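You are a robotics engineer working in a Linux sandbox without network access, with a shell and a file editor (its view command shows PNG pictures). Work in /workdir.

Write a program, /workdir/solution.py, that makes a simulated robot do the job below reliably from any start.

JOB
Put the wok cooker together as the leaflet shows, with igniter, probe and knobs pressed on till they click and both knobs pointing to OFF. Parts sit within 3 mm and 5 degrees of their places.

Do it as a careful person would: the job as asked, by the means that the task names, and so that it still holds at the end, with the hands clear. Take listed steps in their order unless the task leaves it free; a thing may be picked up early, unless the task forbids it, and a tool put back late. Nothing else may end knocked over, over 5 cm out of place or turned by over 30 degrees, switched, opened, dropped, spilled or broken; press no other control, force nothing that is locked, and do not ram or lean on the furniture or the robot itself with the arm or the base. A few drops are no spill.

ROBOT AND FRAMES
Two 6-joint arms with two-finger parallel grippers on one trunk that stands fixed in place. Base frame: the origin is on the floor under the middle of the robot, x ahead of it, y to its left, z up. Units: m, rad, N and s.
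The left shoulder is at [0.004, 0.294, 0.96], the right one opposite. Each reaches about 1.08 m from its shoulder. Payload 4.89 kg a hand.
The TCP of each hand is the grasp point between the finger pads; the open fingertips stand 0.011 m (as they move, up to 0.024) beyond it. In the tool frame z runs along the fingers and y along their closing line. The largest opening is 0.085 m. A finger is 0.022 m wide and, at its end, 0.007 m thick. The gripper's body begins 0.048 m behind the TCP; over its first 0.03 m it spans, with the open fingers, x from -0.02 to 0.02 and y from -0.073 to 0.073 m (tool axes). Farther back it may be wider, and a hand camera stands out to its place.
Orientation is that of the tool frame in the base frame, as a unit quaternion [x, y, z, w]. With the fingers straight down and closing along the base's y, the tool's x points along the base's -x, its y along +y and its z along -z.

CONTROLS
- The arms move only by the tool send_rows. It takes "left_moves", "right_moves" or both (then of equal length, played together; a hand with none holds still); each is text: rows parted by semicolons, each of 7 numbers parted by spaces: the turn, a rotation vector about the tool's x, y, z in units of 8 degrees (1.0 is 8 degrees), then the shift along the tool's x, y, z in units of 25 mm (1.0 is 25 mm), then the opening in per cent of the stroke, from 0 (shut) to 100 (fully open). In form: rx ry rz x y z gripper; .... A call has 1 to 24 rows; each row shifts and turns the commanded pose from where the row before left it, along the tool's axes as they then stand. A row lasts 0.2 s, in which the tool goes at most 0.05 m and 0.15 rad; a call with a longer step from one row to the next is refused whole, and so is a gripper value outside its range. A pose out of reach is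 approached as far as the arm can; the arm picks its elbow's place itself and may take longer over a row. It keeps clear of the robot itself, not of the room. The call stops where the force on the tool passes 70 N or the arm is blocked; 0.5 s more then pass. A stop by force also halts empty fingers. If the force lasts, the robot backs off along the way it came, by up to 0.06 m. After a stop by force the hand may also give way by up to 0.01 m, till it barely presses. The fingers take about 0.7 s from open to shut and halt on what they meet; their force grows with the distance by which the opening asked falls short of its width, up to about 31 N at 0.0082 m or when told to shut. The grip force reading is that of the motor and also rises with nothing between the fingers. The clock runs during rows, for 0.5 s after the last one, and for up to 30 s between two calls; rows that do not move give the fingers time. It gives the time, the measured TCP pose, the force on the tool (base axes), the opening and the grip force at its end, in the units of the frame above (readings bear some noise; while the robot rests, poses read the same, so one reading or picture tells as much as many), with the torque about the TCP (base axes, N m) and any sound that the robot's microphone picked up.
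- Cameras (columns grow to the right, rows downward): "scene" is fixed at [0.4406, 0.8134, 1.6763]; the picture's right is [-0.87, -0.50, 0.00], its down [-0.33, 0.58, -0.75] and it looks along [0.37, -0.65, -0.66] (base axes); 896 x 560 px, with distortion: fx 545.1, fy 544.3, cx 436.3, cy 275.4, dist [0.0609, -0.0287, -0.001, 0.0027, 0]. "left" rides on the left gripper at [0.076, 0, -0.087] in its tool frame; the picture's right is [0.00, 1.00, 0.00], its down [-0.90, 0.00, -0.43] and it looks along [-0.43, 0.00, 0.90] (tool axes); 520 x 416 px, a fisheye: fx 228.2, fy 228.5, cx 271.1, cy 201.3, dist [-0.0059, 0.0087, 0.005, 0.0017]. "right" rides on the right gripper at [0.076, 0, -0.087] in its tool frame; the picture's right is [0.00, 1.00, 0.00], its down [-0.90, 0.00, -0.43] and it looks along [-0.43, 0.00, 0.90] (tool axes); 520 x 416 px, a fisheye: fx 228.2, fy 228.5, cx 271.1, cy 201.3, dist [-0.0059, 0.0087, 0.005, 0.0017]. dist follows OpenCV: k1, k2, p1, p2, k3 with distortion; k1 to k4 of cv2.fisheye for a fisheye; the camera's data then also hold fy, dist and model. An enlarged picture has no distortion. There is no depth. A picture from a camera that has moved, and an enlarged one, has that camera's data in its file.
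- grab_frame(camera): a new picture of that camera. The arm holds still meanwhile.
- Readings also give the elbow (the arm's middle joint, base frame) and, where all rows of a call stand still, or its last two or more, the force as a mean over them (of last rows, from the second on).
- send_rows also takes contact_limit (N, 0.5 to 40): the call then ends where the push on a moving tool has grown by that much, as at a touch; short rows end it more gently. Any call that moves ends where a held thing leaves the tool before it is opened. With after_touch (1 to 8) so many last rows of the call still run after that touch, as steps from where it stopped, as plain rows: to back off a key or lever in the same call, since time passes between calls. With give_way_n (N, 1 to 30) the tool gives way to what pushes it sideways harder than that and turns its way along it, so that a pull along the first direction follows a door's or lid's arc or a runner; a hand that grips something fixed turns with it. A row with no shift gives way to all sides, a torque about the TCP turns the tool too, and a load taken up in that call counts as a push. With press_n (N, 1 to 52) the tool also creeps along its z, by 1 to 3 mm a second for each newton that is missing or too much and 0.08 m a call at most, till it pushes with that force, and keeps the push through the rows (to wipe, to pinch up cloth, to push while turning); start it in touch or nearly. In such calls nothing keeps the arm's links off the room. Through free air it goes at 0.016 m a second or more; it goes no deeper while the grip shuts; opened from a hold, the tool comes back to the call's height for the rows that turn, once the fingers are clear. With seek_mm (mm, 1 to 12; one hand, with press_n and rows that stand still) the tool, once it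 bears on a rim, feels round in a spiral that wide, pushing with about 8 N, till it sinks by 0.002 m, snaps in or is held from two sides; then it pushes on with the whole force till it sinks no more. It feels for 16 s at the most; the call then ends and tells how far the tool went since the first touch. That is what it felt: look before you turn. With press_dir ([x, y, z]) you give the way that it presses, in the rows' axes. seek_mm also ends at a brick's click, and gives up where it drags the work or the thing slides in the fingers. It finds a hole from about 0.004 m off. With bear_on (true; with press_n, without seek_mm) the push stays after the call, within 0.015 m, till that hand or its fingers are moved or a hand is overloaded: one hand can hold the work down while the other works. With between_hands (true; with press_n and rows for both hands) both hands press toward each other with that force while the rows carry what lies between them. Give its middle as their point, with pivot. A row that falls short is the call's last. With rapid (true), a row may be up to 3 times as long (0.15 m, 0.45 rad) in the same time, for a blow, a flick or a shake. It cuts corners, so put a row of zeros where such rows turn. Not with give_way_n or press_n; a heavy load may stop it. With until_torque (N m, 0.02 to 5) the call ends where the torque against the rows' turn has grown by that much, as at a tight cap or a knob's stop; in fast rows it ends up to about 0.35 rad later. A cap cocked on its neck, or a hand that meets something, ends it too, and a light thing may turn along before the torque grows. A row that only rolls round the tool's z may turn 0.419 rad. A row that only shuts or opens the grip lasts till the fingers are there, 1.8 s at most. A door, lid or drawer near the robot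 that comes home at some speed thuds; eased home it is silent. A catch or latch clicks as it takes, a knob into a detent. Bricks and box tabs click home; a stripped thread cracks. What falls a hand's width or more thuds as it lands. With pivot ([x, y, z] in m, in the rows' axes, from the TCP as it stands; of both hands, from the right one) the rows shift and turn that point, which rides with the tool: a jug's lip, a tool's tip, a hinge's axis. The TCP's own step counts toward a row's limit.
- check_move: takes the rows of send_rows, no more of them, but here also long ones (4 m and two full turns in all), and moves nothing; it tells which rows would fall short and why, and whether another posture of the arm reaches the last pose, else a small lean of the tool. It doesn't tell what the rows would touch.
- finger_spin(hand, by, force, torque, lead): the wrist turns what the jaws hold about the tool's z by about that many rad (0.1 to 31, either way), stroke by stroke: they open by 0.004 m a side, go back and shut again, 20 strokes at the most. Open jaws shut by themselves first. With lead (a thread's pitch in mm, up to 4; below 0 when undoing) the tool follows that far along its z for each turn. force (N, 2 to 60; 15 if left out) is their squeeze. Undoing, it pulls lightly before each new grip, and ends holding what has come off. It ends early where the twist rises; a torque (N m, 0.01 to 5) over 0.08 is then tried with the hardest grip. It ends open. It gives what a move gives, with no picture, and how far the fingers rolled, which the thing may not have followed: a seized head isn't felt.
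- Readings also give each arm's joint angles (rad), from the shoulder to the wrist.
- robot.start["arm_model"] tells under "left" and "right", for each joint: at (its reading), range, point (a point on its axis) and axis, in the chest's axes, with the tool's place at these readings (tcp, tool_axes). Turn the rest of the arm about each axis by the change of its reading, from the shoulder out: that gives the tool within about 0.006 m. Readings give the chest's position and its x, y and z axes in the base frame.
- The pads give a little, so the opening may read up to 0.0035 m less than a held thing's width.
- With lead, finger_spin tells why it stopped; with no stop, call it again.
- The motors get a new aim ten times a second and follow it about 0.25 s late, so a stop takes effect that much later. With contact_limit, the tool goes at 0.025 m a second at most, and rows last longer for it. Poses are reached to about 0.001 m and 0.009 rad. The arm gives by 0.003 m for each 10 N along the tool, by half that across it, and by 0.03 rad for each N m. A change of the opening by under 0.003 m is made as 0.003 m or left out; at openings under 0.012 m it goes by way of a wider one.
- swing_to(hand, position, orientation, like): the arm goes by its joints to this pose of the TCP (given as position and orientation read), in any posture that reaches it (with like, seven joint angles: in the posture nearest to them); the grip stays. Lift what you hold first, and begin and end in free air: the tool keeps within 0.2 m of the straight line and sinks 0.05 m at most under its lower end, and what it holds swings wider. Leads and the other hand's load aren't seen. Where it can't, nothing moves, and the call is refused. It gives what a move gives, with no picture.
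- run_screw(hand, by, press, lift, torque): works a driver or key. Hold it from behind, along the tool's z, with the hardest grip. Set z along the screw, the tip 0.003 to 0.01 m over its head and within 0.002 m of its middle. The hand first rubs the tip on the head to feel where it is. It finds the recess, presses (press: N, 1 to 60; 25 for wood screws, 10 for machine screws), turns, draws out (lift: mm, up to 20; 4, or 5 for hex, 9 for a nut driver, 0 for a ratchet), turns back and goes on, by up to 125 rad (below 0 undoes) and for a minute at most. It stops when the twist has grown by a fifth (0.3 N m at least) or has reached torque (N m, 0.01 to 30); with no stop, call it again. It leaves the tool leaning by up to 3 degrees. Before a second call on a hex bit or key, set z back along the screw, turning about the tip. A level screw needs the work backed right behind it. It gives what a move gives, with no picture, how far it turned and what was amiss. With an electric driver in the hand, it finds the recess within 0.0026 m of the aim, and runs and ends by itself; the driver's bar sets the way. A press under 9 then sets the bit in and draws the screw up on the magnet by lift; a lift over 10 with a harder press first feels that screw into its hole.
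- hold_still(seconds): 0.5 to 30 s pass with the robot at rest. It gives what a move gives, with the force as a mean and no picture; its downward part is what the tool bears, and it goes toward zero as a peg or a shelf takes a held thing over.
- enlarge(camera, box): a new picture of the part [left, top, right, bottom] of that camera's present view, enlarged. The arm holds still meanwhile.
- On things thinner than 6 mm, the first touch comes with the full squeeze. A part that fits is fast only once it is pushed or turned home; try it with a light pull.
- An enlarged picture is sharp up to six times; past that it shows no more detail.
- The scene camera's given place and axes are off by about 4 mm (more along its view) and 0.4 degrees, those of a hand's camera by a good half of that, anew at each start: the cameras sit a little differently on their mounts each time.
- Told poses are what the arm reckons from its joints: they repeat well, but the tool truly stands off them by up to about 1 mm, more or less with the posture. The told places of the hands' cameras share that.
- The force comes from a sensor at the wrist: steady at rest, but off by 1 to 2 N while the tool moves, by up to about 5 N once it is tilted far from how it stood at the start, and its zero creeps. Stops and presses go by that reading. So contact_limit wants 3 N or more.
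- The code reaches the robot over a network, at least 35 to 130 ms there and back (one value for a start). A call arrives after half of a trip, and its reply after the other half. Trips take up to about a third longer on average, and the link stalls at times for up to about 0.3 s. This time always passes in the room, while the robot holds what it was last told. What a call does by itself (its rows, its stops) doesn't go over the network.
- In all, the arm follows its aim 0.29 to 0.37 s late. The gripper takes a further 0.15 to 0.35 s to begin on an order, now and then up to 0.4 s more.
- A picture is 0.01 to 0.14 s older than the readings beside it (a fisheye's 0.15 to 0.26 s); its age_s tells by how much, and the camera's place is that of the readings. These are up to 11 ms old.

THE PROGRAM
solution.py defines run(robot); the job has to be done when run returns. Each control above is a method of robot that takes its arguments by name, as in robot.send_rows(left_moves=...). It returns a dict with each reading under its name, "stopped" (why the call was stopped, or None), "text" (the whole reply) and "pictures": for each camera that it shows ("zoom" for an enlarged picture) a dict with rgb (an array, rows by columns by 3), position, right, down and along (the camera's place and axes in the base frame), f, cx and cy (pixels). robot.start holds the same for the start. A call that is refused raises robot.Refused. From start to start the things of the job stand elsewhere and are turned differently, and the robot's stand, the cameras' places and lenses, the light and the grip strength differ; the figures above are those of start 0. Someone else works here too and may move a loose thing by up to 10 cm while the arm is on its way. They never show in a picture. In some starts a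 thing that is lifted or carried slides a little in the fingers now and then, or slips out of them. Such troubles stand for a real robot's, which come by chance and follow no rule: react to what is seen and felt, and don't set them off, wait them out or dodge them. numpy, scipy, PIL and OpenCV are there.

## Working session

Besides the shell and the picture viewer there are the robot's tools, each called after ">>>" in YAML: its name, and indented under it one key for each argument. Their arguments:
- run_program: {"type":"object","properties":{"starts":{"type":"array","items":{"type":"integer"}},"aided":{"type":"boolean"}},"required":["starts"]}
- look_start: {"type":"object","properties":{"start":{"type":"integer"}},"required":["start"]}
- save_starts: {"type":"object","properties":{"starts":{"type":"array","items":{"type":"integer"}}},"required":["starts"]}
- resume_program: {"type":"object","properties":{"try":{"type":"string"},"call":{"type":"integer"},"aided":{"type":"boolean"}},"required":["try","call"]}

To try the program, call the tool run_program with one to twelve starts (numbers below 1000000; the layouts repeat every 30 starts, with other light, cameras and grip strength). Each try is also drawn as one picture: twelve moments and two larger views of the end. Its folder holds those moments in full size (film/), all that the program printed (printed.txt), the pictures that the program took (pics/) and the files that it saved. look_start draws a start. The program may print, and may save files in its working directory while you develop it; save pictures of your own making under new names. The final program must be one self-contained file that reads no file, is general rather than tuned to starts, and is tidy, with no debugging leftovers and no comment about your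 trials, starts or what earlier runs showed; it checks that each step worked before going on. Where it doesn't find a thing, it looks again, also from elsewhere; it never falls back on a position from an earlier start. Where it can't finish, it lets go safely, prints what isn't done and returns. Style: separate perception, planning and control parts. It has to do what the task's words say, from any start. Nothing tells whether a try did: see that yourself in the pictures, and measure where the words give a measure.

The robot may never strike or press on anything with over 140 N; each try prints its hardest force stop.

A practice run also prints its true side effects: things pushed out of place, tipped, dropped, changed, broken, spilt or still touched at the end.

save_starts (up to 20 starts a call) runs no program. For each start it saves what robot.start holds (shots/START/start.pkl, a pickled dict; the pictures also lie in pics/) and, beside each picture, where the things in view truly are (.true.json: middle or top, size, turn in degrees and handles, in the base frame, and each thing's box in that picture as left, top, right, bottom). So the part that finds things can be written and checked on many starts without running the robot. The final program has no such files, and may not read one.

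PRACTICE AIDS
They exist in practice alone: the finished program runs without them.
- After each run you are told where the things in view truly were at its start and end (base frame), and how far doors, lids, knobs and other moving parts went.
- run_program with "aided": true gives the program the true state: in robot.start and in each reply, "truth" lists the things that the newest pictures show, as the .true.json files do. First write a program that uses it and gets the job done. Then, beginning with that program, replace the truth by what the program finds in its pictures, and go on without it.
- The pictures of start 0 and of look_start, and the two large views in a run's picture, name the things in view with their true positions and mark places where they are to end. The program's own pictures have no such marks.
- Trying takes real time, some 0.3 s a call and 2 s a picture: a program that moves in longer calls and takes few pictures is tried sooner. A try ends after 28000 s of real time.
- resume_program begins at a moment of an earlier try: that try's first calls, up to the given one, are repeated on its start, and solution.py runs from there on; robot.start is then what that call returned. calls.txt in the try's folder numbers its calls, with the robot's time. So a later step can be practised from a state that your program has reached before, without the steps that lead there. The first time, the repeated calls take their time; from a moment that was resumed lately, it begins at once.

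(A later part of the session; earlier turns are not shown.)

View /workdir/runs/027_start6161/film.png

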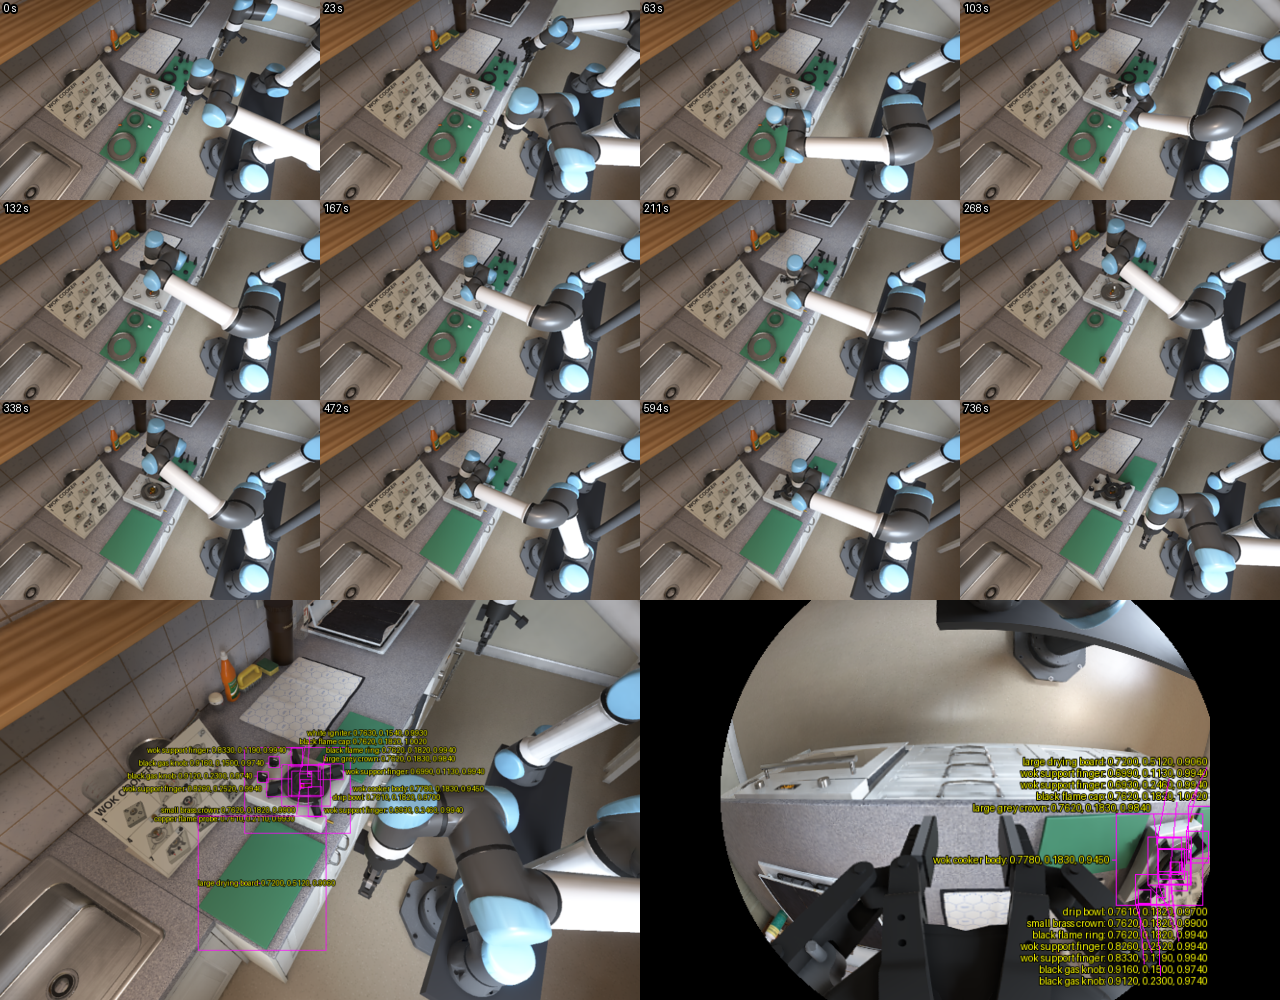

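>>> run_program:
  starts: [7023,7055,7089,7122,7155,7187,7218,7250,7281,7313,7345,7378]

```text
start 7023: the program ran to its end; ended at 642 s after 310 calls; force stops 0; side effects: none; picture: runs/028_start7023/film.png
truly, at the start (base frame, m): wok cooker body middle [0.815, 0.035, 0.945], turned -90.0 degrees; drip bowl middle [0.742, 0.442, 0.92], turned -90.0 degrees; large grey crown middle [0.822, 0.263, 0.922], turned -44.0 degrees; small brass crown middle [0.666, 0.225, 0.923], turned -113.0 degrees; black flame ring middle [0.753, -0.18, 0.918], turned -162.0 degrees; black flame cap middle [0.633, -0.282, 0.92], turned -90.0 degrees; wok support finger middle [0.798, -0.379, 0.944], turned -145.0 degrees; wok support finger middle [0.726, -0.367, 0.944], turned 94.0 degrees; wok support finger middle [0.678, -0.388, 0.944], turned -90.0 degrees; wok support finger middle [0.608, -0.376, 0.944], turned 67.0 degrees; white igniter middle [0.624, 0.399, 0.919], turned 124.0 degrees; copper flame probe middle [0.613, 0.187, 0.919], turned -41.0 degrees; black gas knob middle [0.612, -0.124, 0.924], turned -118.0 degrees; black gas knob middle [0.628, -0.212, 0.924], turned -90.0 degrees; small drying board middle [0.705, -0.285, 0.906], turned -90.0 degrees
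truly, at the end (base frame, m): wok cooker body middle [0.815, 0.035, 0.945], turned -90.0 degrees; drip bowl middle [0.83, 0.034, 0.97], turned -107.0 degrees; large grey crown middle [0.831, 0.034, 0.984], turned -104.0 degrees; small brass crown middle [0.831, 0.034, 0.99], turned -169.0 degrees; black flame ring middle [0.83, 0.034, 0.994], turned -128.0 degrees; black flame cap middle [0.831, 0.034, 1.002], turned -81.0 degrees; wok support finger middle [0.764, -0.031, 0.994], turned -135.0 degrees; wok support finger middle [0.764, 0.101, 0.994], turned 135.0 degrees; wok support finger middle [0.898, -0.032, 0.994], turned -45.0 degrees; wok support finger middle [0.897, 0.101, 0.994], turned 45.0 degrees; white igniter middle [0.831, 0.063, 0.993], turned 128.0 degrees; copper flame probe middle [0.831, 0.006, 0.993], turned 145.0 degrees; black gas knob middle [0.679, 0.075, 0.974], turned -91.0 degrees; black gas knob middle [0.679, -0.005, 0.974], turned -90.0 degrees
truly, parts that move: left pan cupboard door turns from 0 (shut) to 94 (open) degrees: 0 at the start, 0 to 0 on the way, 0 at the end; right pan cupboard door turns from 0 (shut) to 94 (open) degrees: 0 at the start, 0 to 0 on the way, 0 at the end; top drawer unit drawer slides from 0 (shut) to 475 (open) mm: 0 at the start, 0 to 0 on the way, 0 at the end
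Trouble: the flame probe is not as it was seen.
Trouble: the igniter is not as it was seen.
The cooker is assembled.

start 7055: the program ran to its end; ended at 669 s after 338 calls; force stops 0; side effects: none; picture: runs/028_start7055/film.png
truly, at the start (base frame, m): wok cooker body middle [0.744, 0.031, 0.945], turned -91.0 degrees; drip bowl middle [0.692, 0.445, 0.92], turned -90.0 degrees; large grey crown middle [0.718, 0.257, 0.922], turned -90.0 degrees; small brass crown middle [0.603, 0.267, 0.923], turned -15.0 degrees; black flame ring middle [0.694, -0.195, 0.918], turned -91.0 degrees; black flame cap middle [0.774, -0.298, 0.913], turned -88.0 degrees; wok support finger middle [0.736, -0.397, 0.944], turned -91.0 degrees; wok support finger middle [0.66, -0.293, 0.944], turned -170.0 degrees; wok support finger middle [0.628, -0.395, 0.944], turned -91.0 degrees; wok support finger middle [0.57, -0.262, 0.944], turned -107.0 degrees; white igniter middle [0.624, 0.318, 0.919], turned 25.0 degrees; copper flame probe middle [0.523, 0.373, 0.907], turned 12.0 degrees; black gas knob middle [0.571, -0.147, 0.924], turned -158.0 degrees; black gas knob middle [0.682, -0.405, 0.924], turned 116.0 degrees; large drying board middle [0.67, 0.362, 0.906], turned -90.0 degrees; small drying board middle [0.657, -0.292, 0.906], turned -91.0 degrees
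truly, at the end (base frame, m): wok cooker body middle [0.744, 0.031, 0.945], turned -91.0 degrees; drip bowl middle [0.76, 0.031, 0.97], turned -120.0 degrees; large grey crown middle [0.76, 0.03, 0.984], turned -121.0 degrees; small brass crown middle [0.76, 0.031, 0.99], turned -54.0 degrees; black flame ring middle [0.76, 0.031, 0.994], turned -67.0 degrees; black flame cap middle [0.76, 0.031, 1.002], turned -127.0 degrees; wok support finger middle [0.694, 0.099, 0.994], turned 134.0 degrees; wok support finger middle [0.824, -0.037, 0.994], turned -46.0 degrees; wok support finger middle [0.692, -0.035, 0.994], turned -137.0 degrees; wok support finger middle [0.827, 0.095, 0.994], turned 44.0 degrees; white igniter middle [0.76, 0.059, 0.993], turned 64.0 degrees; copper flame probe middle [0.759, 0.002, 0.993], turned -35.0 degrees; black gas knob middle [0.608, 0.073, 0.974], turned -91.0 degrees; black gas knob middle [0.607, -0.007, 0.974], turned -91.0 degrees; large drying board middle [0.67, 0.362, 0.906], turned -90.0 degrees; small drying board middle [0.657, -0.292, 0.906], turned -91.0 degrees
truly, parts that move: left pan cupboard door turns from 0 (shut) to 94 (open) degrees: 0 at the start, 0 to 0 on the way, 0 at the end; top drawer unit drawer slides from 0 (shut) to 475 (open) mm: 0 at the start, 0 to 0 on the way, 0 at the end; right pan cupboard door turns from 0 (shut) to 94 (open) degrees: 0 at the start, 0 to 0 on the way, 0 at the end
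Trouble: the left arm stopped on its way: stopped in row 6 (left hand): the held thing left the tool; the commanded pose is now the measured one.
Trouble: the right arm stopped on its way: stopped in row 8 (right hand): the held thing left the tool; the commanded pose is now the measured one.
Trouble: the right arm stopped on its way: stopped in row 10 (right hand): the held thing left the tool; the commanded pose is now the measured one.
The cooker is assembled.

start 7089: the program ran to its end; ended at 618 s after 310 calls; force stops 0; side effects: none; picture: runs/028_start7089/film.png
truly, at the start (base frame, m): wok cooker body middle [0.815, 0.135, 0.945], turned -90.0 degrees; drip bowl middle [0.742, 0.545, 0.92], turned -90.0 degrees; large grey crown middle [0.768, 0.357, 0.922], turned -90.0 degrees; small brass crown middle [0.589, 0.326, 0.918], turned 74.0 degrees; black flame ring middle [0.802, -0.074, 0.918], turned -83.0 degrees; black flame cap middle [0.643, -0.354, 0.92], turned -135.0 degrees; wok support finger middle [0.786, -0.288, 0.944], turned -90.0 degrees; wok support finger middle [0.724, -0.365, 0.944], turned 115.0 degrees; wok support finger middle [0.722, -0.184, 0.944], turned -13.0 degrees; wok support finger middle [0.612, -0.265, 0.944], turned 104.0 degrees; white igniter middle [0.708, 0.437, 0.919], turned -145.0 degrees; copper flame probe middle [0.636, 0.515, 0.919], turned -163.0 degrees; black gas knob middle [0.628, -0.042, 0.924], turned -90.0 degrees; black gas knob middle [0.695, -0.252, 0.924], turned 120.0 degrees; small drying board middle [0.705, -0.185, 0.906], turned -90.0 degrees; large drying board middle [0.72, 0.462, 0.906], turned -90.0 degrees
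truly, at the end (base frame, m): wok cooker body middle [0.815, 0.135, 0.945], turned -90.0 degrees; drip bowl middle [0.831, 0.135, 0.97], turned -127.0 degrees; large grey crown middle [0.832, 0.135, 0.984], turned -109.0 degrees; small brass crown middle [0.832, 0.135, 0.99], turned 14.0 degrees; black flame ring middle [0.832, 0.135, 0.994], turned -46.0 degrees; black flame cap middle [0.832, 0.136, 1.002], turned -118.0 degrees; wok support finger middle [0.765, 0.201, 0.994], turned 135.0 degrees; wok support finger middle [0.765, 0.069, 0.994], turned -135.0 degrees; wok support finger middle [0.898, 0.069, 0.994], turned -45.0 degrees; wok support finger middle [0.898, 0.201, 0.994], turned 45.0 degrees; white igniter middle [0.831, 0.163, 0.993], turned 171.0 degrees; copper flame probe middle [0.831, 0.106, 0.993], turned -2.0 degrees; black gas knob middle [0.679, 0.175, 0.974], turned -90.0 degrees; black gas knob middle [0.679, 0.095, 0.974], turned -90.0 degrees; large drying board middle [0.72, 0.462, 0.906], turned -90.0 degrees
truly, parts that move: left pan cupboard door turns from 0 (shut) to 94 (open) degrees: 0 at the start, 0 to 0 on the way, 0 at the end; top drawer unit drawer slides from 0 (shut) to 475 (open) mm: 0 at the start, 0 to 0 on the way, 0 at the end; right pan cupboard door turns from 0 (shut) to 94 (open) degrees: 0 at the start, 0 to 0 on the way, 0 at the end
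Trouble: the grip on the flame probe failed.
The cooker is assembled.

start 7122: the program ran to its end; ended at 585 s after 301 calls; force stops 0; side effects: none; picture: runs/028_start7122/film.png
truly, at the start (base frame, m): wok cooker body middle [0.765, 0.185, 0.945], turned -90.0 degrees; drip bowl middle [0.692, 0.595, 0.92], turned -90.0 degrees; large grey crown middle [0.748, 0.403, 0.922], turned 145.0 degrees; small brass crown middle [0.633, 0.366, 0.923], turned -6.0 degrees; black flame ring middle [0.711, -0.074, 0.918], turned -90.0 degrees; black flame cap middle [0.582, -0.3, 0.92], turned 91.0 degrees; wok support finger middle [0.773, -0.21, 0.944], turned 173.0 degrees; wok support finger middle [0.682, -0.238, 0.944], turned -90.0 degrees; wok support finger middle [0.643, -0.287, 0.944], turned 85.0 degrees; wok support finger middle [0.567, -0.21, 0.944], turned 89.0 degrees; white igniter middle [0.571, 0.604, 0.919], turned -143.0 degrees; copper flame probe middle [0.618, 0.456, 0.919], turned -74.0 degrees; black gas knob middle [0.561, 0.046, 0.92], turned 112.0 degrees; black gas knob middle [0.557, -0.07, 0.924], turned 39.0 degrees; small drying board middle [0.655, -0.135, 0.906], turned -90.0 degrees; large drying board middle [0.67, 0.512, 0.906], turned -90.0 degrees
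truly, at the end (base frame, m): wok cooker body middle [0.765, 0.185, 0.945], turned -90.0 degrees; drip bowl middle [0.781, 0.185, 0.97], turned -122.0 degrees; large grey crown middle [0.782, 0.185, 0.984], turned 95.0 degrees; small brass crown middle [0.782, 0.185, 0.99], turned -20.0 degrees; black flame ring middle [0.782, 0.185, 0.994], turned -96.0 degrees; black flame cap middle [0.782, 0.185, 1.002], turned 103.0 degrees; wok support finger middle [0.715, 0.119, 0.994], turned -135.0 degrees; wok support finger middle [0.847, 0.118, 0.994], turned -44.0 degrees; wok support finger middle [0.715, 0.252, 0.994], turned 135.0 degrees; wok support finger middle [0.848, 0.251, 0.994], turned 45.0 degrees; white igniter middle [0.781, 0.213, 0.993], turned 172.0 degrees; copper flame probe middle [0.781, 0.156, 0.993], turned -179.0 degrees; black gas knob middle [0.629, 0.225, 0.974], turned -90.0 degrees; black gas knob middle [0.629, 0.145, 0.974], turned -91.0 degrees; large drying board middle [0.67, 0.512, 0.906], turned -90.0 degrees
truly, parts that move: top drawer unit drawer slides from 0 (shut) to 475 (open) mm: 0 at the start, 0 to 0 on the way, 0 at the end; right pan cupboard door turns from 0 (shut) to 94 (open) degrees: 0 at the start, 0 to 0 on the way, 0 at the end
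Trouble: the left arm stopped on its way: stopped in row 5 (left hand): the held thing left the tool; the commanded pose is now the measured one.
The cooker is assembled.

start 7155: the program ran to its end; ended at 613 s after 295 calls; force stops 0; side effects: none; picture: runs/028_start7155/film.png
truly, at the start (base frame, m): wok cooker body middle [0.765, 0.235, 0.945], turned -90.0 degrees; drip bowl middle [0.738, 0.656, 0.92], turned -71.0 degrees; large grey crown middle [0.718, 0.457, 0.922], turned -90.0 degrees; small brass crown middle [0.557, 0.405, 0.923], turned -142.0 degrees; black flame ring middle [0.706, -0.002, 0.918], turned -93.0 degrees; black flame cap middle [0.593, -0.09, 0.92], turned -93.0 degrees; wok support finger middle [0.745, -0.144, 0.944], turned -48.0 degrees; wok support finger middle [0.665, -0.217, 0.944], turned -94.0 degrees; wok support finger middle [0.631, -0.199, 0.944], turned -93.0 degrees; wok support finger middle [0.577, -0.195, 0.944], turned -93.0 degrees; white igniter middle [0.569, 0.672, 0.919], turned -164.0 degrees; copper flame probe middle [0.634, 0.427, 0.919], turned 141.0 degrees; black gas knob middle [0.559, 0.056, 0.92], turned 25.0 degrees; black gas knob middle [0.592, -0.02, 0.924], turned -93.0 degrees; small drying board middle [0.664, -0.097, 0.906], turned -93.0 degrees
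truly, at the end (base frame, m): wok cooker body middle [0.765, 0.235, 0.945], turned -90.0 degrees; drip bowl middle [0.781, 0.234, 0.97], turned -108.0 degrees; large grey crown middle [0.78, 0.235, 0.984], turned -151.0 degrees; small brass crown middle [0.781, 0.235, 0.99], turned 146.0 degrees; black flame ring middle [0.78, 0.235, 0.994], turned -103.0 degrees; black flame cap middle [0.781, 0.235, 1.002], turned -99.0 degrees; wok support finger middle [0.715, 0.302, 0.994], turned 135.0 degrees; wok support finger middle [0.848, 0.168, 0.994], turned -46.0 degrees; wok support finger middle [0.848, 0.302, 0.994], turned 45.0 degrees; wok support finger middle [0.714, 0.168, 0.994], turned -135.0 degrees; white igniter middle [0.781, 0.263, 0.993], turned 171.0 degrees; copper flame probe middle [0.781, 0.206, 0.993], turned -158.0 degrees; black gas knob middle [0.629, 0.195, 0.974], turned -91.0 degrees; black gas knob middle [0.629, 0.275, 0.974], turned -90.0 degrees; large drying board middle [0.67, 0.562, 0.906], turned -90.0 degrees
truly, parts that move: left pan cupboard door turns from 0 (shut) to 94 (open) degrees: 0 at the start, 0 to 0 on the way, 0 at the end; top drawer unit drawer slides from 0 (shut) to 475 (open) mm: 0 at the start, 0 to 0 on the way, 0 at the end; right pan cupboard door turns from 0 (shut) to 94 (open) degrees: 0 at the start, 0 to 0 on the way, 0 at the end
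Trouble: the left arm stopped on its way: stopped in row 4 (left hand): the held thing left the tool; the commanded pose is now the measured one.
The cooker is assembled.

start 7187: the program ran to its end; ended at 580 s after 293 calls; force stops 0; side effects: none; picture: runs/028_start7187/film.png
truly, at the start (base frame, m): wok cooker body middle [0.715, 0.185, 0.945], turned -90.0 degrees; drip bowl middle [0.677, 0.583, 0.92], turned -79.0 degrees; large grey crown middle [0.668, 0.407, 0.922], turned -90.0 degrees; small brass crown middle [0.576, 0.347, 0.923], turned 74.0 degrees; black flame ring middle [0.678, -0.09, 0.918], turned 18.0 degrees; black flame cap middle [0.554, -0.145, 0.92], turned 34.0 degrees; wok support finger middle [0.67, -0.302, 0.944], turned 22.0 degrees; wok support finger middle [0.671, 0.022, 0.944], turned -11.0 degrees; wok support finger middle [0.578, -0.238, 0.944], turned -90.0 degrees; wok support finger middle [0.525, -0.27, 0.944], turned -77.0 degrees; white igniter middle [0.48, 0.446, 0.907], turned 26.0 degrees; copper flame probe middle [0.542, 0.405, 0.919], turned -38.0 degrees; black gas knob middle [0.489, -0.145, 0.92], turned -5.0 degrees; black gas knob middle [0.528, -0.062, 0.924], turned -90.0 degrees; small drying board middle [0.605, -0.135, 0.906], turned -90.0 degrees
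truly, at the end (base frame, m): wok cooker body middle [0.715, 0.185, 0.945], turned -90.0 degrees; drip bowl middle [0.732, 0.185, 0.97], turned -115.0 degrees; large grey crown middle [0.732, 0.185, 0.984], turned -151.0 degrees; small brass crown middle [0.732, 0.185, 0.99], turned -49.0 degrees; black flame ring middle [0.732, 0.186, 0.994], turned 10.0 degrees; black flame cap middle [0.731, 0.186, 1.002], turned 56.0 degrees; wok support finger middle [0.665, 0.252, 0.994], turned 135.0 degrees; wok support finger middle [0.665, 0.118, 0.994], turned -135.0 degrees; wok support finger middle [0.797, 0.118, 0.994], turned -45.0 degrees; wok support finger middle [0.797, 0.251, 0.994], turned 45.0 degrees; white igniter middle [0.731, 0.213, 0.993], turned -87.0 degrees; copper flame probe middle [0.731, 0.156, 0.993], turned -103.0 degrees; black gas knob middle [0.579, 0.145, 0.974], turned -91.0 degrees; black gas knob middle [0.579, 0.225, 0.974], turned -90.0 degrees; large drying board middle [0.62, 0.512, 0.906], turned -90.0 degrees
truly, parts that move: left pan cupboard door turns from 0 (shut) to 94 (open) degrees: 0 at the start, 0 to 0 on the way, 0 at the end; top drawer unit drawer slides from 0 (shut) to 475 (open) mm: 0 at the start, 0 to 0 on the way, 0 at the end; right pan cupboard door turns from 0 (shut) to 94 (open) degrees: 0 at the start, 0 to 0 on the way, 0 at the end
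The cooker is assembled.

start 7218: the program ran to its end; ended at 635 s after 314 calls; force stops 0; side effects: none; picture: runs/028_start7218/film.png
truly, at the start (base frame, m): wok cooker body middle [0.865, 0.035, 0.945], turned -90.0 degrees; drip bowl middle [0.892, 0.481, 0.92], turned -78.0 degrees; large grey crown middle [0.879, 0.244, 0.922], turned 6.0 degrees; small brass crown middle [0.697, 0.438, 0.923], turned 81.0 degrees; black flame ring middle [0.791, -0.187, 0.918], turned -90.0 degrees; black flame cap middle [0.689, -0.309, 0.92], turned 103.0 degrees; wok support finger middle [0.803, -0.402, 0.944], turned 71.0 degrees; wok support finger middle [0.672, -0.366, 0.944], turned -7.0 degrees; wok support finger middle [0.816, -0.284, 0.944], turned -180.0 degrees; wok support finger middle [0.747, -0.484, 0.909], turned -138.0 degrees; white igniter middle [0.752, 0.211, 0.919], turned 81.0 degrees; copper flame probe middle [0.733, 0.273, 0.919], turned 163.0 degrees; black gas knob middle [0.678, -0.142, 0.924], turned -90.0 degrees; black gas knob middle [0.686, -0.203, 0.924], turned -143.0 degrees
truly, at the end (base frame, m): wok cooker body middle [0.865, 0.035, 0.945], turned -90.0 degrees; drip bowl middle [0.88, 0.035, 0.97], turned -109.0 degrees; large grey crown middle [0.88, 0.035, 0.984], turned -5.0 degrees; small brass crown middle [0.88, 0.035, 0.99], turned 13.0 degrees; black flame ring middle [0.88, 0.035, 0.994], turned -61.0 degrees; black flame cap middle [0.88, 0.035, 1.002], turned 117.0 degrees; wok support finger middle [0.814, -0.031, 0.994], turned -135.0 degrees; wok support finger middle [0.948, 0.1, 0.994], turned 45.0 degrees; wok support finger middle [0.947, -0.032, 0.994], turned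 -44.0 degrees; wok support finger middle [0.814, 0.101, 0.994], turned 135.0 degrees; white igniter middle [0.881, 0.063, 0.993], turned 163.0 degrees; copper flame probe middle [0.881, 0.006, 0.993], turned 146.0 degrees; black gas knob middle [0.729, -0.005, 0.974], turned -90.0 degrees; black gas knob middle [0.729, 0.075, 0.974], turned -90.0 degrees
truly, parts that move: top drawer unit drawer slides from 0 (shut) to 475 (open) mm: 0 at the start, 0 to 0 on the way, 0 at the end; right pan cupboard door turns from 0 (shut) to 94 (open) degrees: 0 at the start, 0 to 0 on the way, 0 at the end
The cooker is assembled.

start 7250: the program ran to its end; ended at 714 s after 360 calls; force stops 0; side effects: none; picture: runs/028_start7250/film.png
truly, at the start (base frame, m): wok cooker body middle [0.915, 0.085, 0.945], turned -90.0 degrees; drip bowl middle [0.898, 0.509, 0.92], turned 52.0 degrees; large grey crown middle [0.854, 0.309, 0.922], turned -90.0 degrees; small brass crown middle [0.753, 0.254, 0.923], turned -104.0 degrees; black flame ring middle [0.856, -0.196, 0.918], turned 105.0 degrees; black flame cap middle [0.731, -0.234, 0.92], turned -90.0 degrees; wok support finger middle [0.963, -0.38, 0.922], turned 177.0 degrees; wok support finger middle [0.852, -0.415, 0.944], turned 78.0 degrees; wok support finger middle [0.787, -0.384, 0.944], turned -78.0 degrees; wok support finger middle [0.72, -0.369, 0.944], turned -98.0 degrees; white igniter middle [0.724, 0.304, 0.919], turned -7.0 degrees; copper flame probe middle [0.71, 0.488, 0.919], turned -77.0 degrees; black gas knob middle [0.726, -0.094, 0.924], turned -90.0 degrees; black gas knob middle [0.726, -0.164, 0.924], turned -90.0 degrees; small drying board middle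 [0.803, -0.237, 0.906], turned -90.0 degrees
truly, at the end (base frame, m): wok cooker body middle [0.915, 0.085, 0.945], turned -90.0 degrees; drip bowl middle [0.931, 0.085, 0.97], turned 55.0 degrees; large grey crown middle [0.932, 0.084, 0.984], turned -142.0 degrees; small brass crown middle [0.932, 0.085, 0.99], turned -154.0 degrees; black flame ring middle [0.933, 0.084, 0.994], turned 118.0 degrees; black flame cap middle [0.932, 0.085, 1.002], turned -128.0 degrees; wok support finger middle [0.864, 0.018, 0.994], turned -135.0 degrees; wok support finger middle [0.998, 0.151, 0.994], turned 45.0 degrees; wok support finger middle [0.865, 0.151, 0.994], turned 135.0 degrees; wok support finger middle [0.998, 0.018, 0.994], turned -45.0 degrees; white igniter middle [0.931, 0.113, 0.993], turned 98.0 degrees; copper flame probe middle [0.931, 0.056, 0.993], turned 172.0 degrees; black gas knob middle [0.779, 0.125, 0.974], turned -91.0 degrees; black gas knob middle [0.779, 0.045, 0.974], turned -91.0 degrees
truly, parts that move: left pan cupboard door turns from 0 (shut) to 94 (open) degrees: 0 at the start, 0 to 0 on the way, 0 at the end; top drawer unit drawer slides from 0 (shut) to 475 (open) mm: 0 at the start, 0 to 0 on the way, 0 at the end; right pan cupboard door turns from 0 (shut) to 94 (open) degrees: 0 at the start, 0 to 0 on the way, 0 at the end
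Trouble: the left arm stopped on its way: stopped in row 4 (left hand): the held thing left the tool; the commanded pose is now the measured one.
Trouble: the right arm stopped on its way: stopped in row 4 (right hand): the held thing left the tool; the commanded pose is now the measured one.
The cooker is assembled.

start 7281: the program ran to its end; ended at 626 s after 310 calls; force stops 0; side effects: none; picture: runs/028_start7281/film.png
truly, at the start (base frame, m): wok cooker body middle [0.865, 0.235, 0.945], turned -90.0 degrees; drip bowl middle [0.715, 0.664, 0.92], turned -88.0 degrees; large grey crown middle [0.832, 0.457, 0.922], turned -170.0 degrees; small brass crown middle [0.682, 0.399, 0.923], turned 76.0 degrees; black flame ring middle [0.848, -0.01, 0.918], turned -58.0 degrees; black flame cap middle [0.714, -0.08, 0.92], turned 124.0 degrees; wok support finger middle [0.84, -0.25, 0.944], turned 95.0 degrees; wok support finger middle [0.78, -0.165, 0.944], turned 82.0 degrees; wok support finger middle [0.728, -0.188, 0.944], turned -90.0 degrees; wok support finger middle [0.674, -0.188, 0.944], turned -90.0 degrees; white igniter middle [0.661, 0.497, 0.919], turned -9.0 degrees; copper flame probe middle [0.708, 0.534, 0.919], turned -134.0 degrees; black gas knob middle [0.67, 0.049, 0.924], turned 162.0 degrees; black gas knob middle [0.678, -0.012, 0.924], turned -90.0 degrees; small drying board middle [0.755, -0.085, 0.906], turned -90.0 degrees
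truly, at the end (base frame, m): wok cooker body middle [0.865, 0.235, 0.945], turned -90.0 degrees; drip bowl middle [0.881, 0.235, 0.97], turned -124.0 degrees; large grey crown middle [0.881, 0.235, 0.984], turned 118.0 degrees; small brass crown middle [0.881, 0.235, 0.99], turned 33.0 degrees; black flame ring middle [0.881, 0.235, 0.994], turned -48.0 degrees; black flame cap middle [0.881, 0.236, 1.002], turned 114.0 degrees; wok support finger middle [0.814, 0.168, 0.994], turned -134.0 degrees; wok support finger middle [0.815, 0.302, 0.994], turned 135.0 degrees; wok support finger middle [0.947, 0.169, 0.994], turned -45.0 degrees; wok support finger middle [0.948, 0.301, 0.994], turned 45.0 degrees; white igniter middle [0.881, 0.263, 0.993], turned 90.0 degrees; copper flame probe middle [0.881, 0.206, 0.993], turned 178.0 degrees; black gas knob middle [0.729, 0.195, 0.974], turned -90.0 degrees; black gas knob middle [0.729, 0.275, 0.974], turned -91.0 degrees
truly, parts that move: left pan cupboard door turns from 0 (shut) to 94 (open) degrees: 0 at the start, 0 to 0 on the way, 0 at the end; top drawer unit drawer slides from 0 (shut) to 475 (open) mm: 0 at the start, 0 to 0 on the way, 0 at the end; right pan cupboard door turns from 0 (shut) to 94 (open) degrees: 0 at the start, 0 to 0 on the way, 0 at the end
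Trouble: the left arm stopped on its way: stopped in row 5 (left hand): the held thing left the tool; the commanded pose is now the measured one.
The cooker is assembled.

start 7313: the program ran to its end; ended at 611 s after 311 calls; force stops 0; side effects: none; picture: runs/028_start7313/film.png
truly, at the start (base frame, m): wok cooker body middle [0.829, 0.083, 0.945], turned -90.0 degrees; drip bowl middle [0.808, 0.502, 0.92], turned 172.0 degrees; large grey crown middle [0.823, 0.307, 0.922], turned -91.0 degrees; small brass crown middle [0.722, 0.246, 0.923], turned 87.0 degrees; black flame ring middle [0.833, -0.17, 0.918], turned -170.0 degrees; black flame cap middle [0.683, -0.232, 0.92], turned -90.0 degrees; wok support finger middle [0.834, -0.315, 0.944], turned -118.0 degrees; wok support finger middle [0.782, -0.338, 0.944], turned -90.0 degrees; wok support finger middle [0.728, -0.338, 0.944], turned -90.0 degrees; wok support finger middle [0.674, -0.338, 0.944], turned -90.0 degrees; white igniter middle [0.733, 0.369, 0.919], turned 151.0 degrees; copper flame probe middle [0.682, 0.49, 0.919], turned -126.0 degrees; black gas knob middle [0.681, -0.104, 0.924], turned 72.0 degrees; black gas knob middle [0.656, -0.172, 0.924], turned 45.0 degrees
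truly, at the end (base frame, m): wok cooker body middle [0.829, 0.083, 0.945], turned -90.0 degrees; drip bowl middle [0.845, 0.082, 0.97], turned 152.0 degrees; large grey crown middle [0.844, 0.084, 0.984], turned -132.0 degrees; small brass crown middle [0.845, 0.083, 0.99], turned 80.0 degrees; black flame ring middle [0.844, 0.084, 0.994], turned -145.0 degrees; black flame cap middle [0.844, 0.083, 1.002], turned -139.0 degrees; wok support finger middle [0.778, 0.016, 0.994], turned -135.0 degrees; wok support finger middle [0.779, 0.149, 0.994], turned 135.0 degrees; wok support finger middle [0.911, 0.15, 0.994], turned 45.0 degrees; wok support finger middle [0.911, 0.017, 0.994], turned -45.0 degrees; white igniter middle [0.845, 0.112, 0.993], turned -167.0 degrees; copper flame probe middle [0.845, 0.055, 0.993], turned -178.0 degrees; black gas knob middle [0.693, 0.123, 0.974], turned -90.0 degrees; black gas knob middle [0.693, 0.043, 0.974], turned -90.0 degrees
truly, parts that move: top drawer unit drawer slides from 0 (shut) to 475 (open) mm: 0 at the start, 0 to 0 on the way, 0 at the end; right pan cupboard door turns from 0 (shut) to 94 (open) degrees: 0 at the start, 0 to 0 on the way, 0 at the end
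Trouble: the right arm stopped on its way: stopped in row 1 (right hand): the held thing left the tool; the commanded pose is now the measured one.
The cooker is assembled.

start 7345: the program ran to its end; ended at 633 s after 314 calls; force stops 0; side effects: none; picture: runs/028_start7345/film.png
truly, at the start (base frame, m): wok cooker body middle [0.815, 0.085, 0.945], turned -90.0 degrees; drip bowl middle [0.775, 0.483, 0.92], turned 13.0 degrees; large grey crown middle [0.775, 0.307, 0.922], turned -90.0 degrees; small brass crown middle [0.61, 0.5, 0.923], turned -165.0 degrees; black flame ring middle [0.78, -0.147, 0.918], turned -10.0 degrees; black flame cap middle [0.65, -0.294, 0.92], turned -148.0 degrees; wok support finger middle [0.784, -0.382, 0.944], turned -105.0 degrees; wok support finger middle [0.71, -0.408, 0.944], turned 112.0 degrees; wok support finger middle [0.865, -0.256, 0.922], turned 170.0 degrees; wok support finger middle [0.742, -0.279, 0.944], turned 77.0 degrees; white igniter middle [0.611, 0.383, 0.919], turned -32.0 degrees; copper flame probe middle [0.61, 0.266, 0.919], turned -124.0 degrees; black gas knob middle [0.616, -0.075, 0.924], turned -168.0 degrees; black gas knob middle [0.628, -0.162, 0.924], turned -90.0 degrees
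truly, at the end (base frame, m): wok cooker body middle [0.815, 0.085, 0.945], turned -90.0 degrees; drip bowl middle [0.832, 0.085, 0.97], turned -21.0 degrees; large grey crown middle [0.832, 0.085, 0.984], turned -121.0 degrees; small brass crown middle [0.832, 0.085, 0.99], turned 127.0 degrees; black flame ring middle [0.832, 0.085, 0.994], turned 3.0 degrees; black flame cap middle [0.832, 0.085, 1.002], turned -57.0 degrees; wok support finger middle [0.765, 0.018, 0.994], turned -135.0 degrees; wok support finger middle [0.898, 0.018, 0.994], turned -45.0 degrees; wok support finger middle [0.764, 0.151, 0.994], turned 134.0 degrees; wok support finger middle [0.898, 0.151, 0.994], turned 45.0 degrees; white igniter middle [0.831, 0.113, 0.993], turned 90.0 degrees; copper flame probe middle [0.831, 0.056, 0.993], turned 178.0 degrees; black gas knob middle [0.679, 0.125, 0.974], turned -90.0 degrees; black gas knob middle [0.679, 0.045, 0.974], turned -90.0 degrees; large drying board middle [0.726, 0.412, 0.906], turned -90.0 degrees
truly, parts that move: left pan cupboard door turns from 0 (shut) to 94 (open) degrees: 0 at the start, 0 to 0 on the way, 0 at the end; top drawer unit drawer slides from 0 (shut) to 475 (open) mm: 0 at the start, 0 to 0 on the way, 0 at the end; right pan cupboard door turns from 0 (shut) to 94 (open) degrees: 0 at the start, 0 to 0 on the way, 0 at the end
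The cooker is assembled.

start 7378: the program ran to its end; ended at 701 s after 357 calls; force stops 0; side effects: none; picture: runs/028_start7378/film.png
truly, at the start (base frame, m): wok cooker body middle [0.715, 0.185, 0.945], turned -90.0 degrees; drip bowl middle [0.642, 0.595, 0.92], turned -90.0 degrees; large grey crown middle [0.668, 0.407, 0.922], turned -90.0 degrees; small brass crown middle [0.514, 0.56, 0.923], turned -149.0 degrees; black flame ring middle [0.683, -0.052, 0.918], turned -127.0 degrees; black flame cap middle [0.507, -0.129, 0.92], turned -130.0 degrees; wok support finger middle [0.682, -0.238, 0.944], turned -92.0 degrees; wok support finger middle [0.628, -0.236, 0.944], turned -92.0 degrees; wok support finger middle [0.672, -0.17, 0.944], turned -1.0 degrees; wok support finger middle [0.564, -0.25, 0.944], turned 34.0 degrees; white igniter middle [0.546, 0.341, 0.919], turned -121.0 degrees; copper flame probe middle [0.59, 0.408, 0.919], turned -106.0 degrees; black gas knob middle [0.533, 0.013, 0.924], turned -92.0 degrees; black gas knob middle [0.545, -0.045, 0.924], turned -72.0 degrees; large drying board middle [0.62, 0.512, 0.906], turned -90.0 degrees; small drying board middle [0.605, -0.132, 0.906], turned -92.0 degrees
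truly, at the end (base frame, m): wok cooker body middle [0.715, 0.185, 0.945], turned -90.0 degrees; drip bowl middle [0.731, 0.186, 0.97], turned -135.0 degrees; large grey crown middle [0.732, 0.185, 0.984], turned -180.0 degrees; small brass crown middle [0.732, 0.185, 0.99], turned 128.0 degrees; black flame ring middle [0.731, 0.185, 0.994], turned -131.0 degrees; black flame cap middle [0.732, 0.185, 1.002], turned -133.0 degrees; wok support finger middle [0.665, 0.118, 0.994], turned -135.0 degrees; wok support finger middle [0.798, 0.251, 0.994], turned 45.0 degrees; wok support finger middle [0.665, 0.251, 0.994], turned 135.0 degrees; wok support finger middle [0.797, 0.118, 0.994], turned -45.0 degrees; white igniter middle [0.731, 0.213, 0.993], turned 179.0 degrees; copper flame probe middle [0.731, 0.156, 0.993], turned 126.0 degrees; black gas knob middle [0.579, 0.225, 0.974], turned -90.0 degrees; black gas knob middle [0.579, 0.145, 0.974], turned -90.0 degrees; large drying board middle [0.62, 0.512, 0.906], turned -90.0 degrees
truly, parts that move: left pan cupboard door turns from 0 (shut) to 94 (open) degrees: 0 at the start, 0 to 0 on the way, 0 at the end; top drawer unit drawer slides from 0 (shut) to 475 (open) mm: 0 at the start, 0 to 0 on the way, 0 at the end; right pan cupboard door turns from 0 (shut) to 94 (open) degrees: 0 at the start, 0 to 0 on the way, 0 at the end
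Trouble: the left arm stopped on its way: stopped in row 4 (left hand): the held thing left the tool; the commanded pose is now the measured one.
Trouble: the left arm stopped on its way: stopped in row 8 (left hand): the held thing left the tool; the commanded pose is now the measured one.
The cooker is assembled.
```

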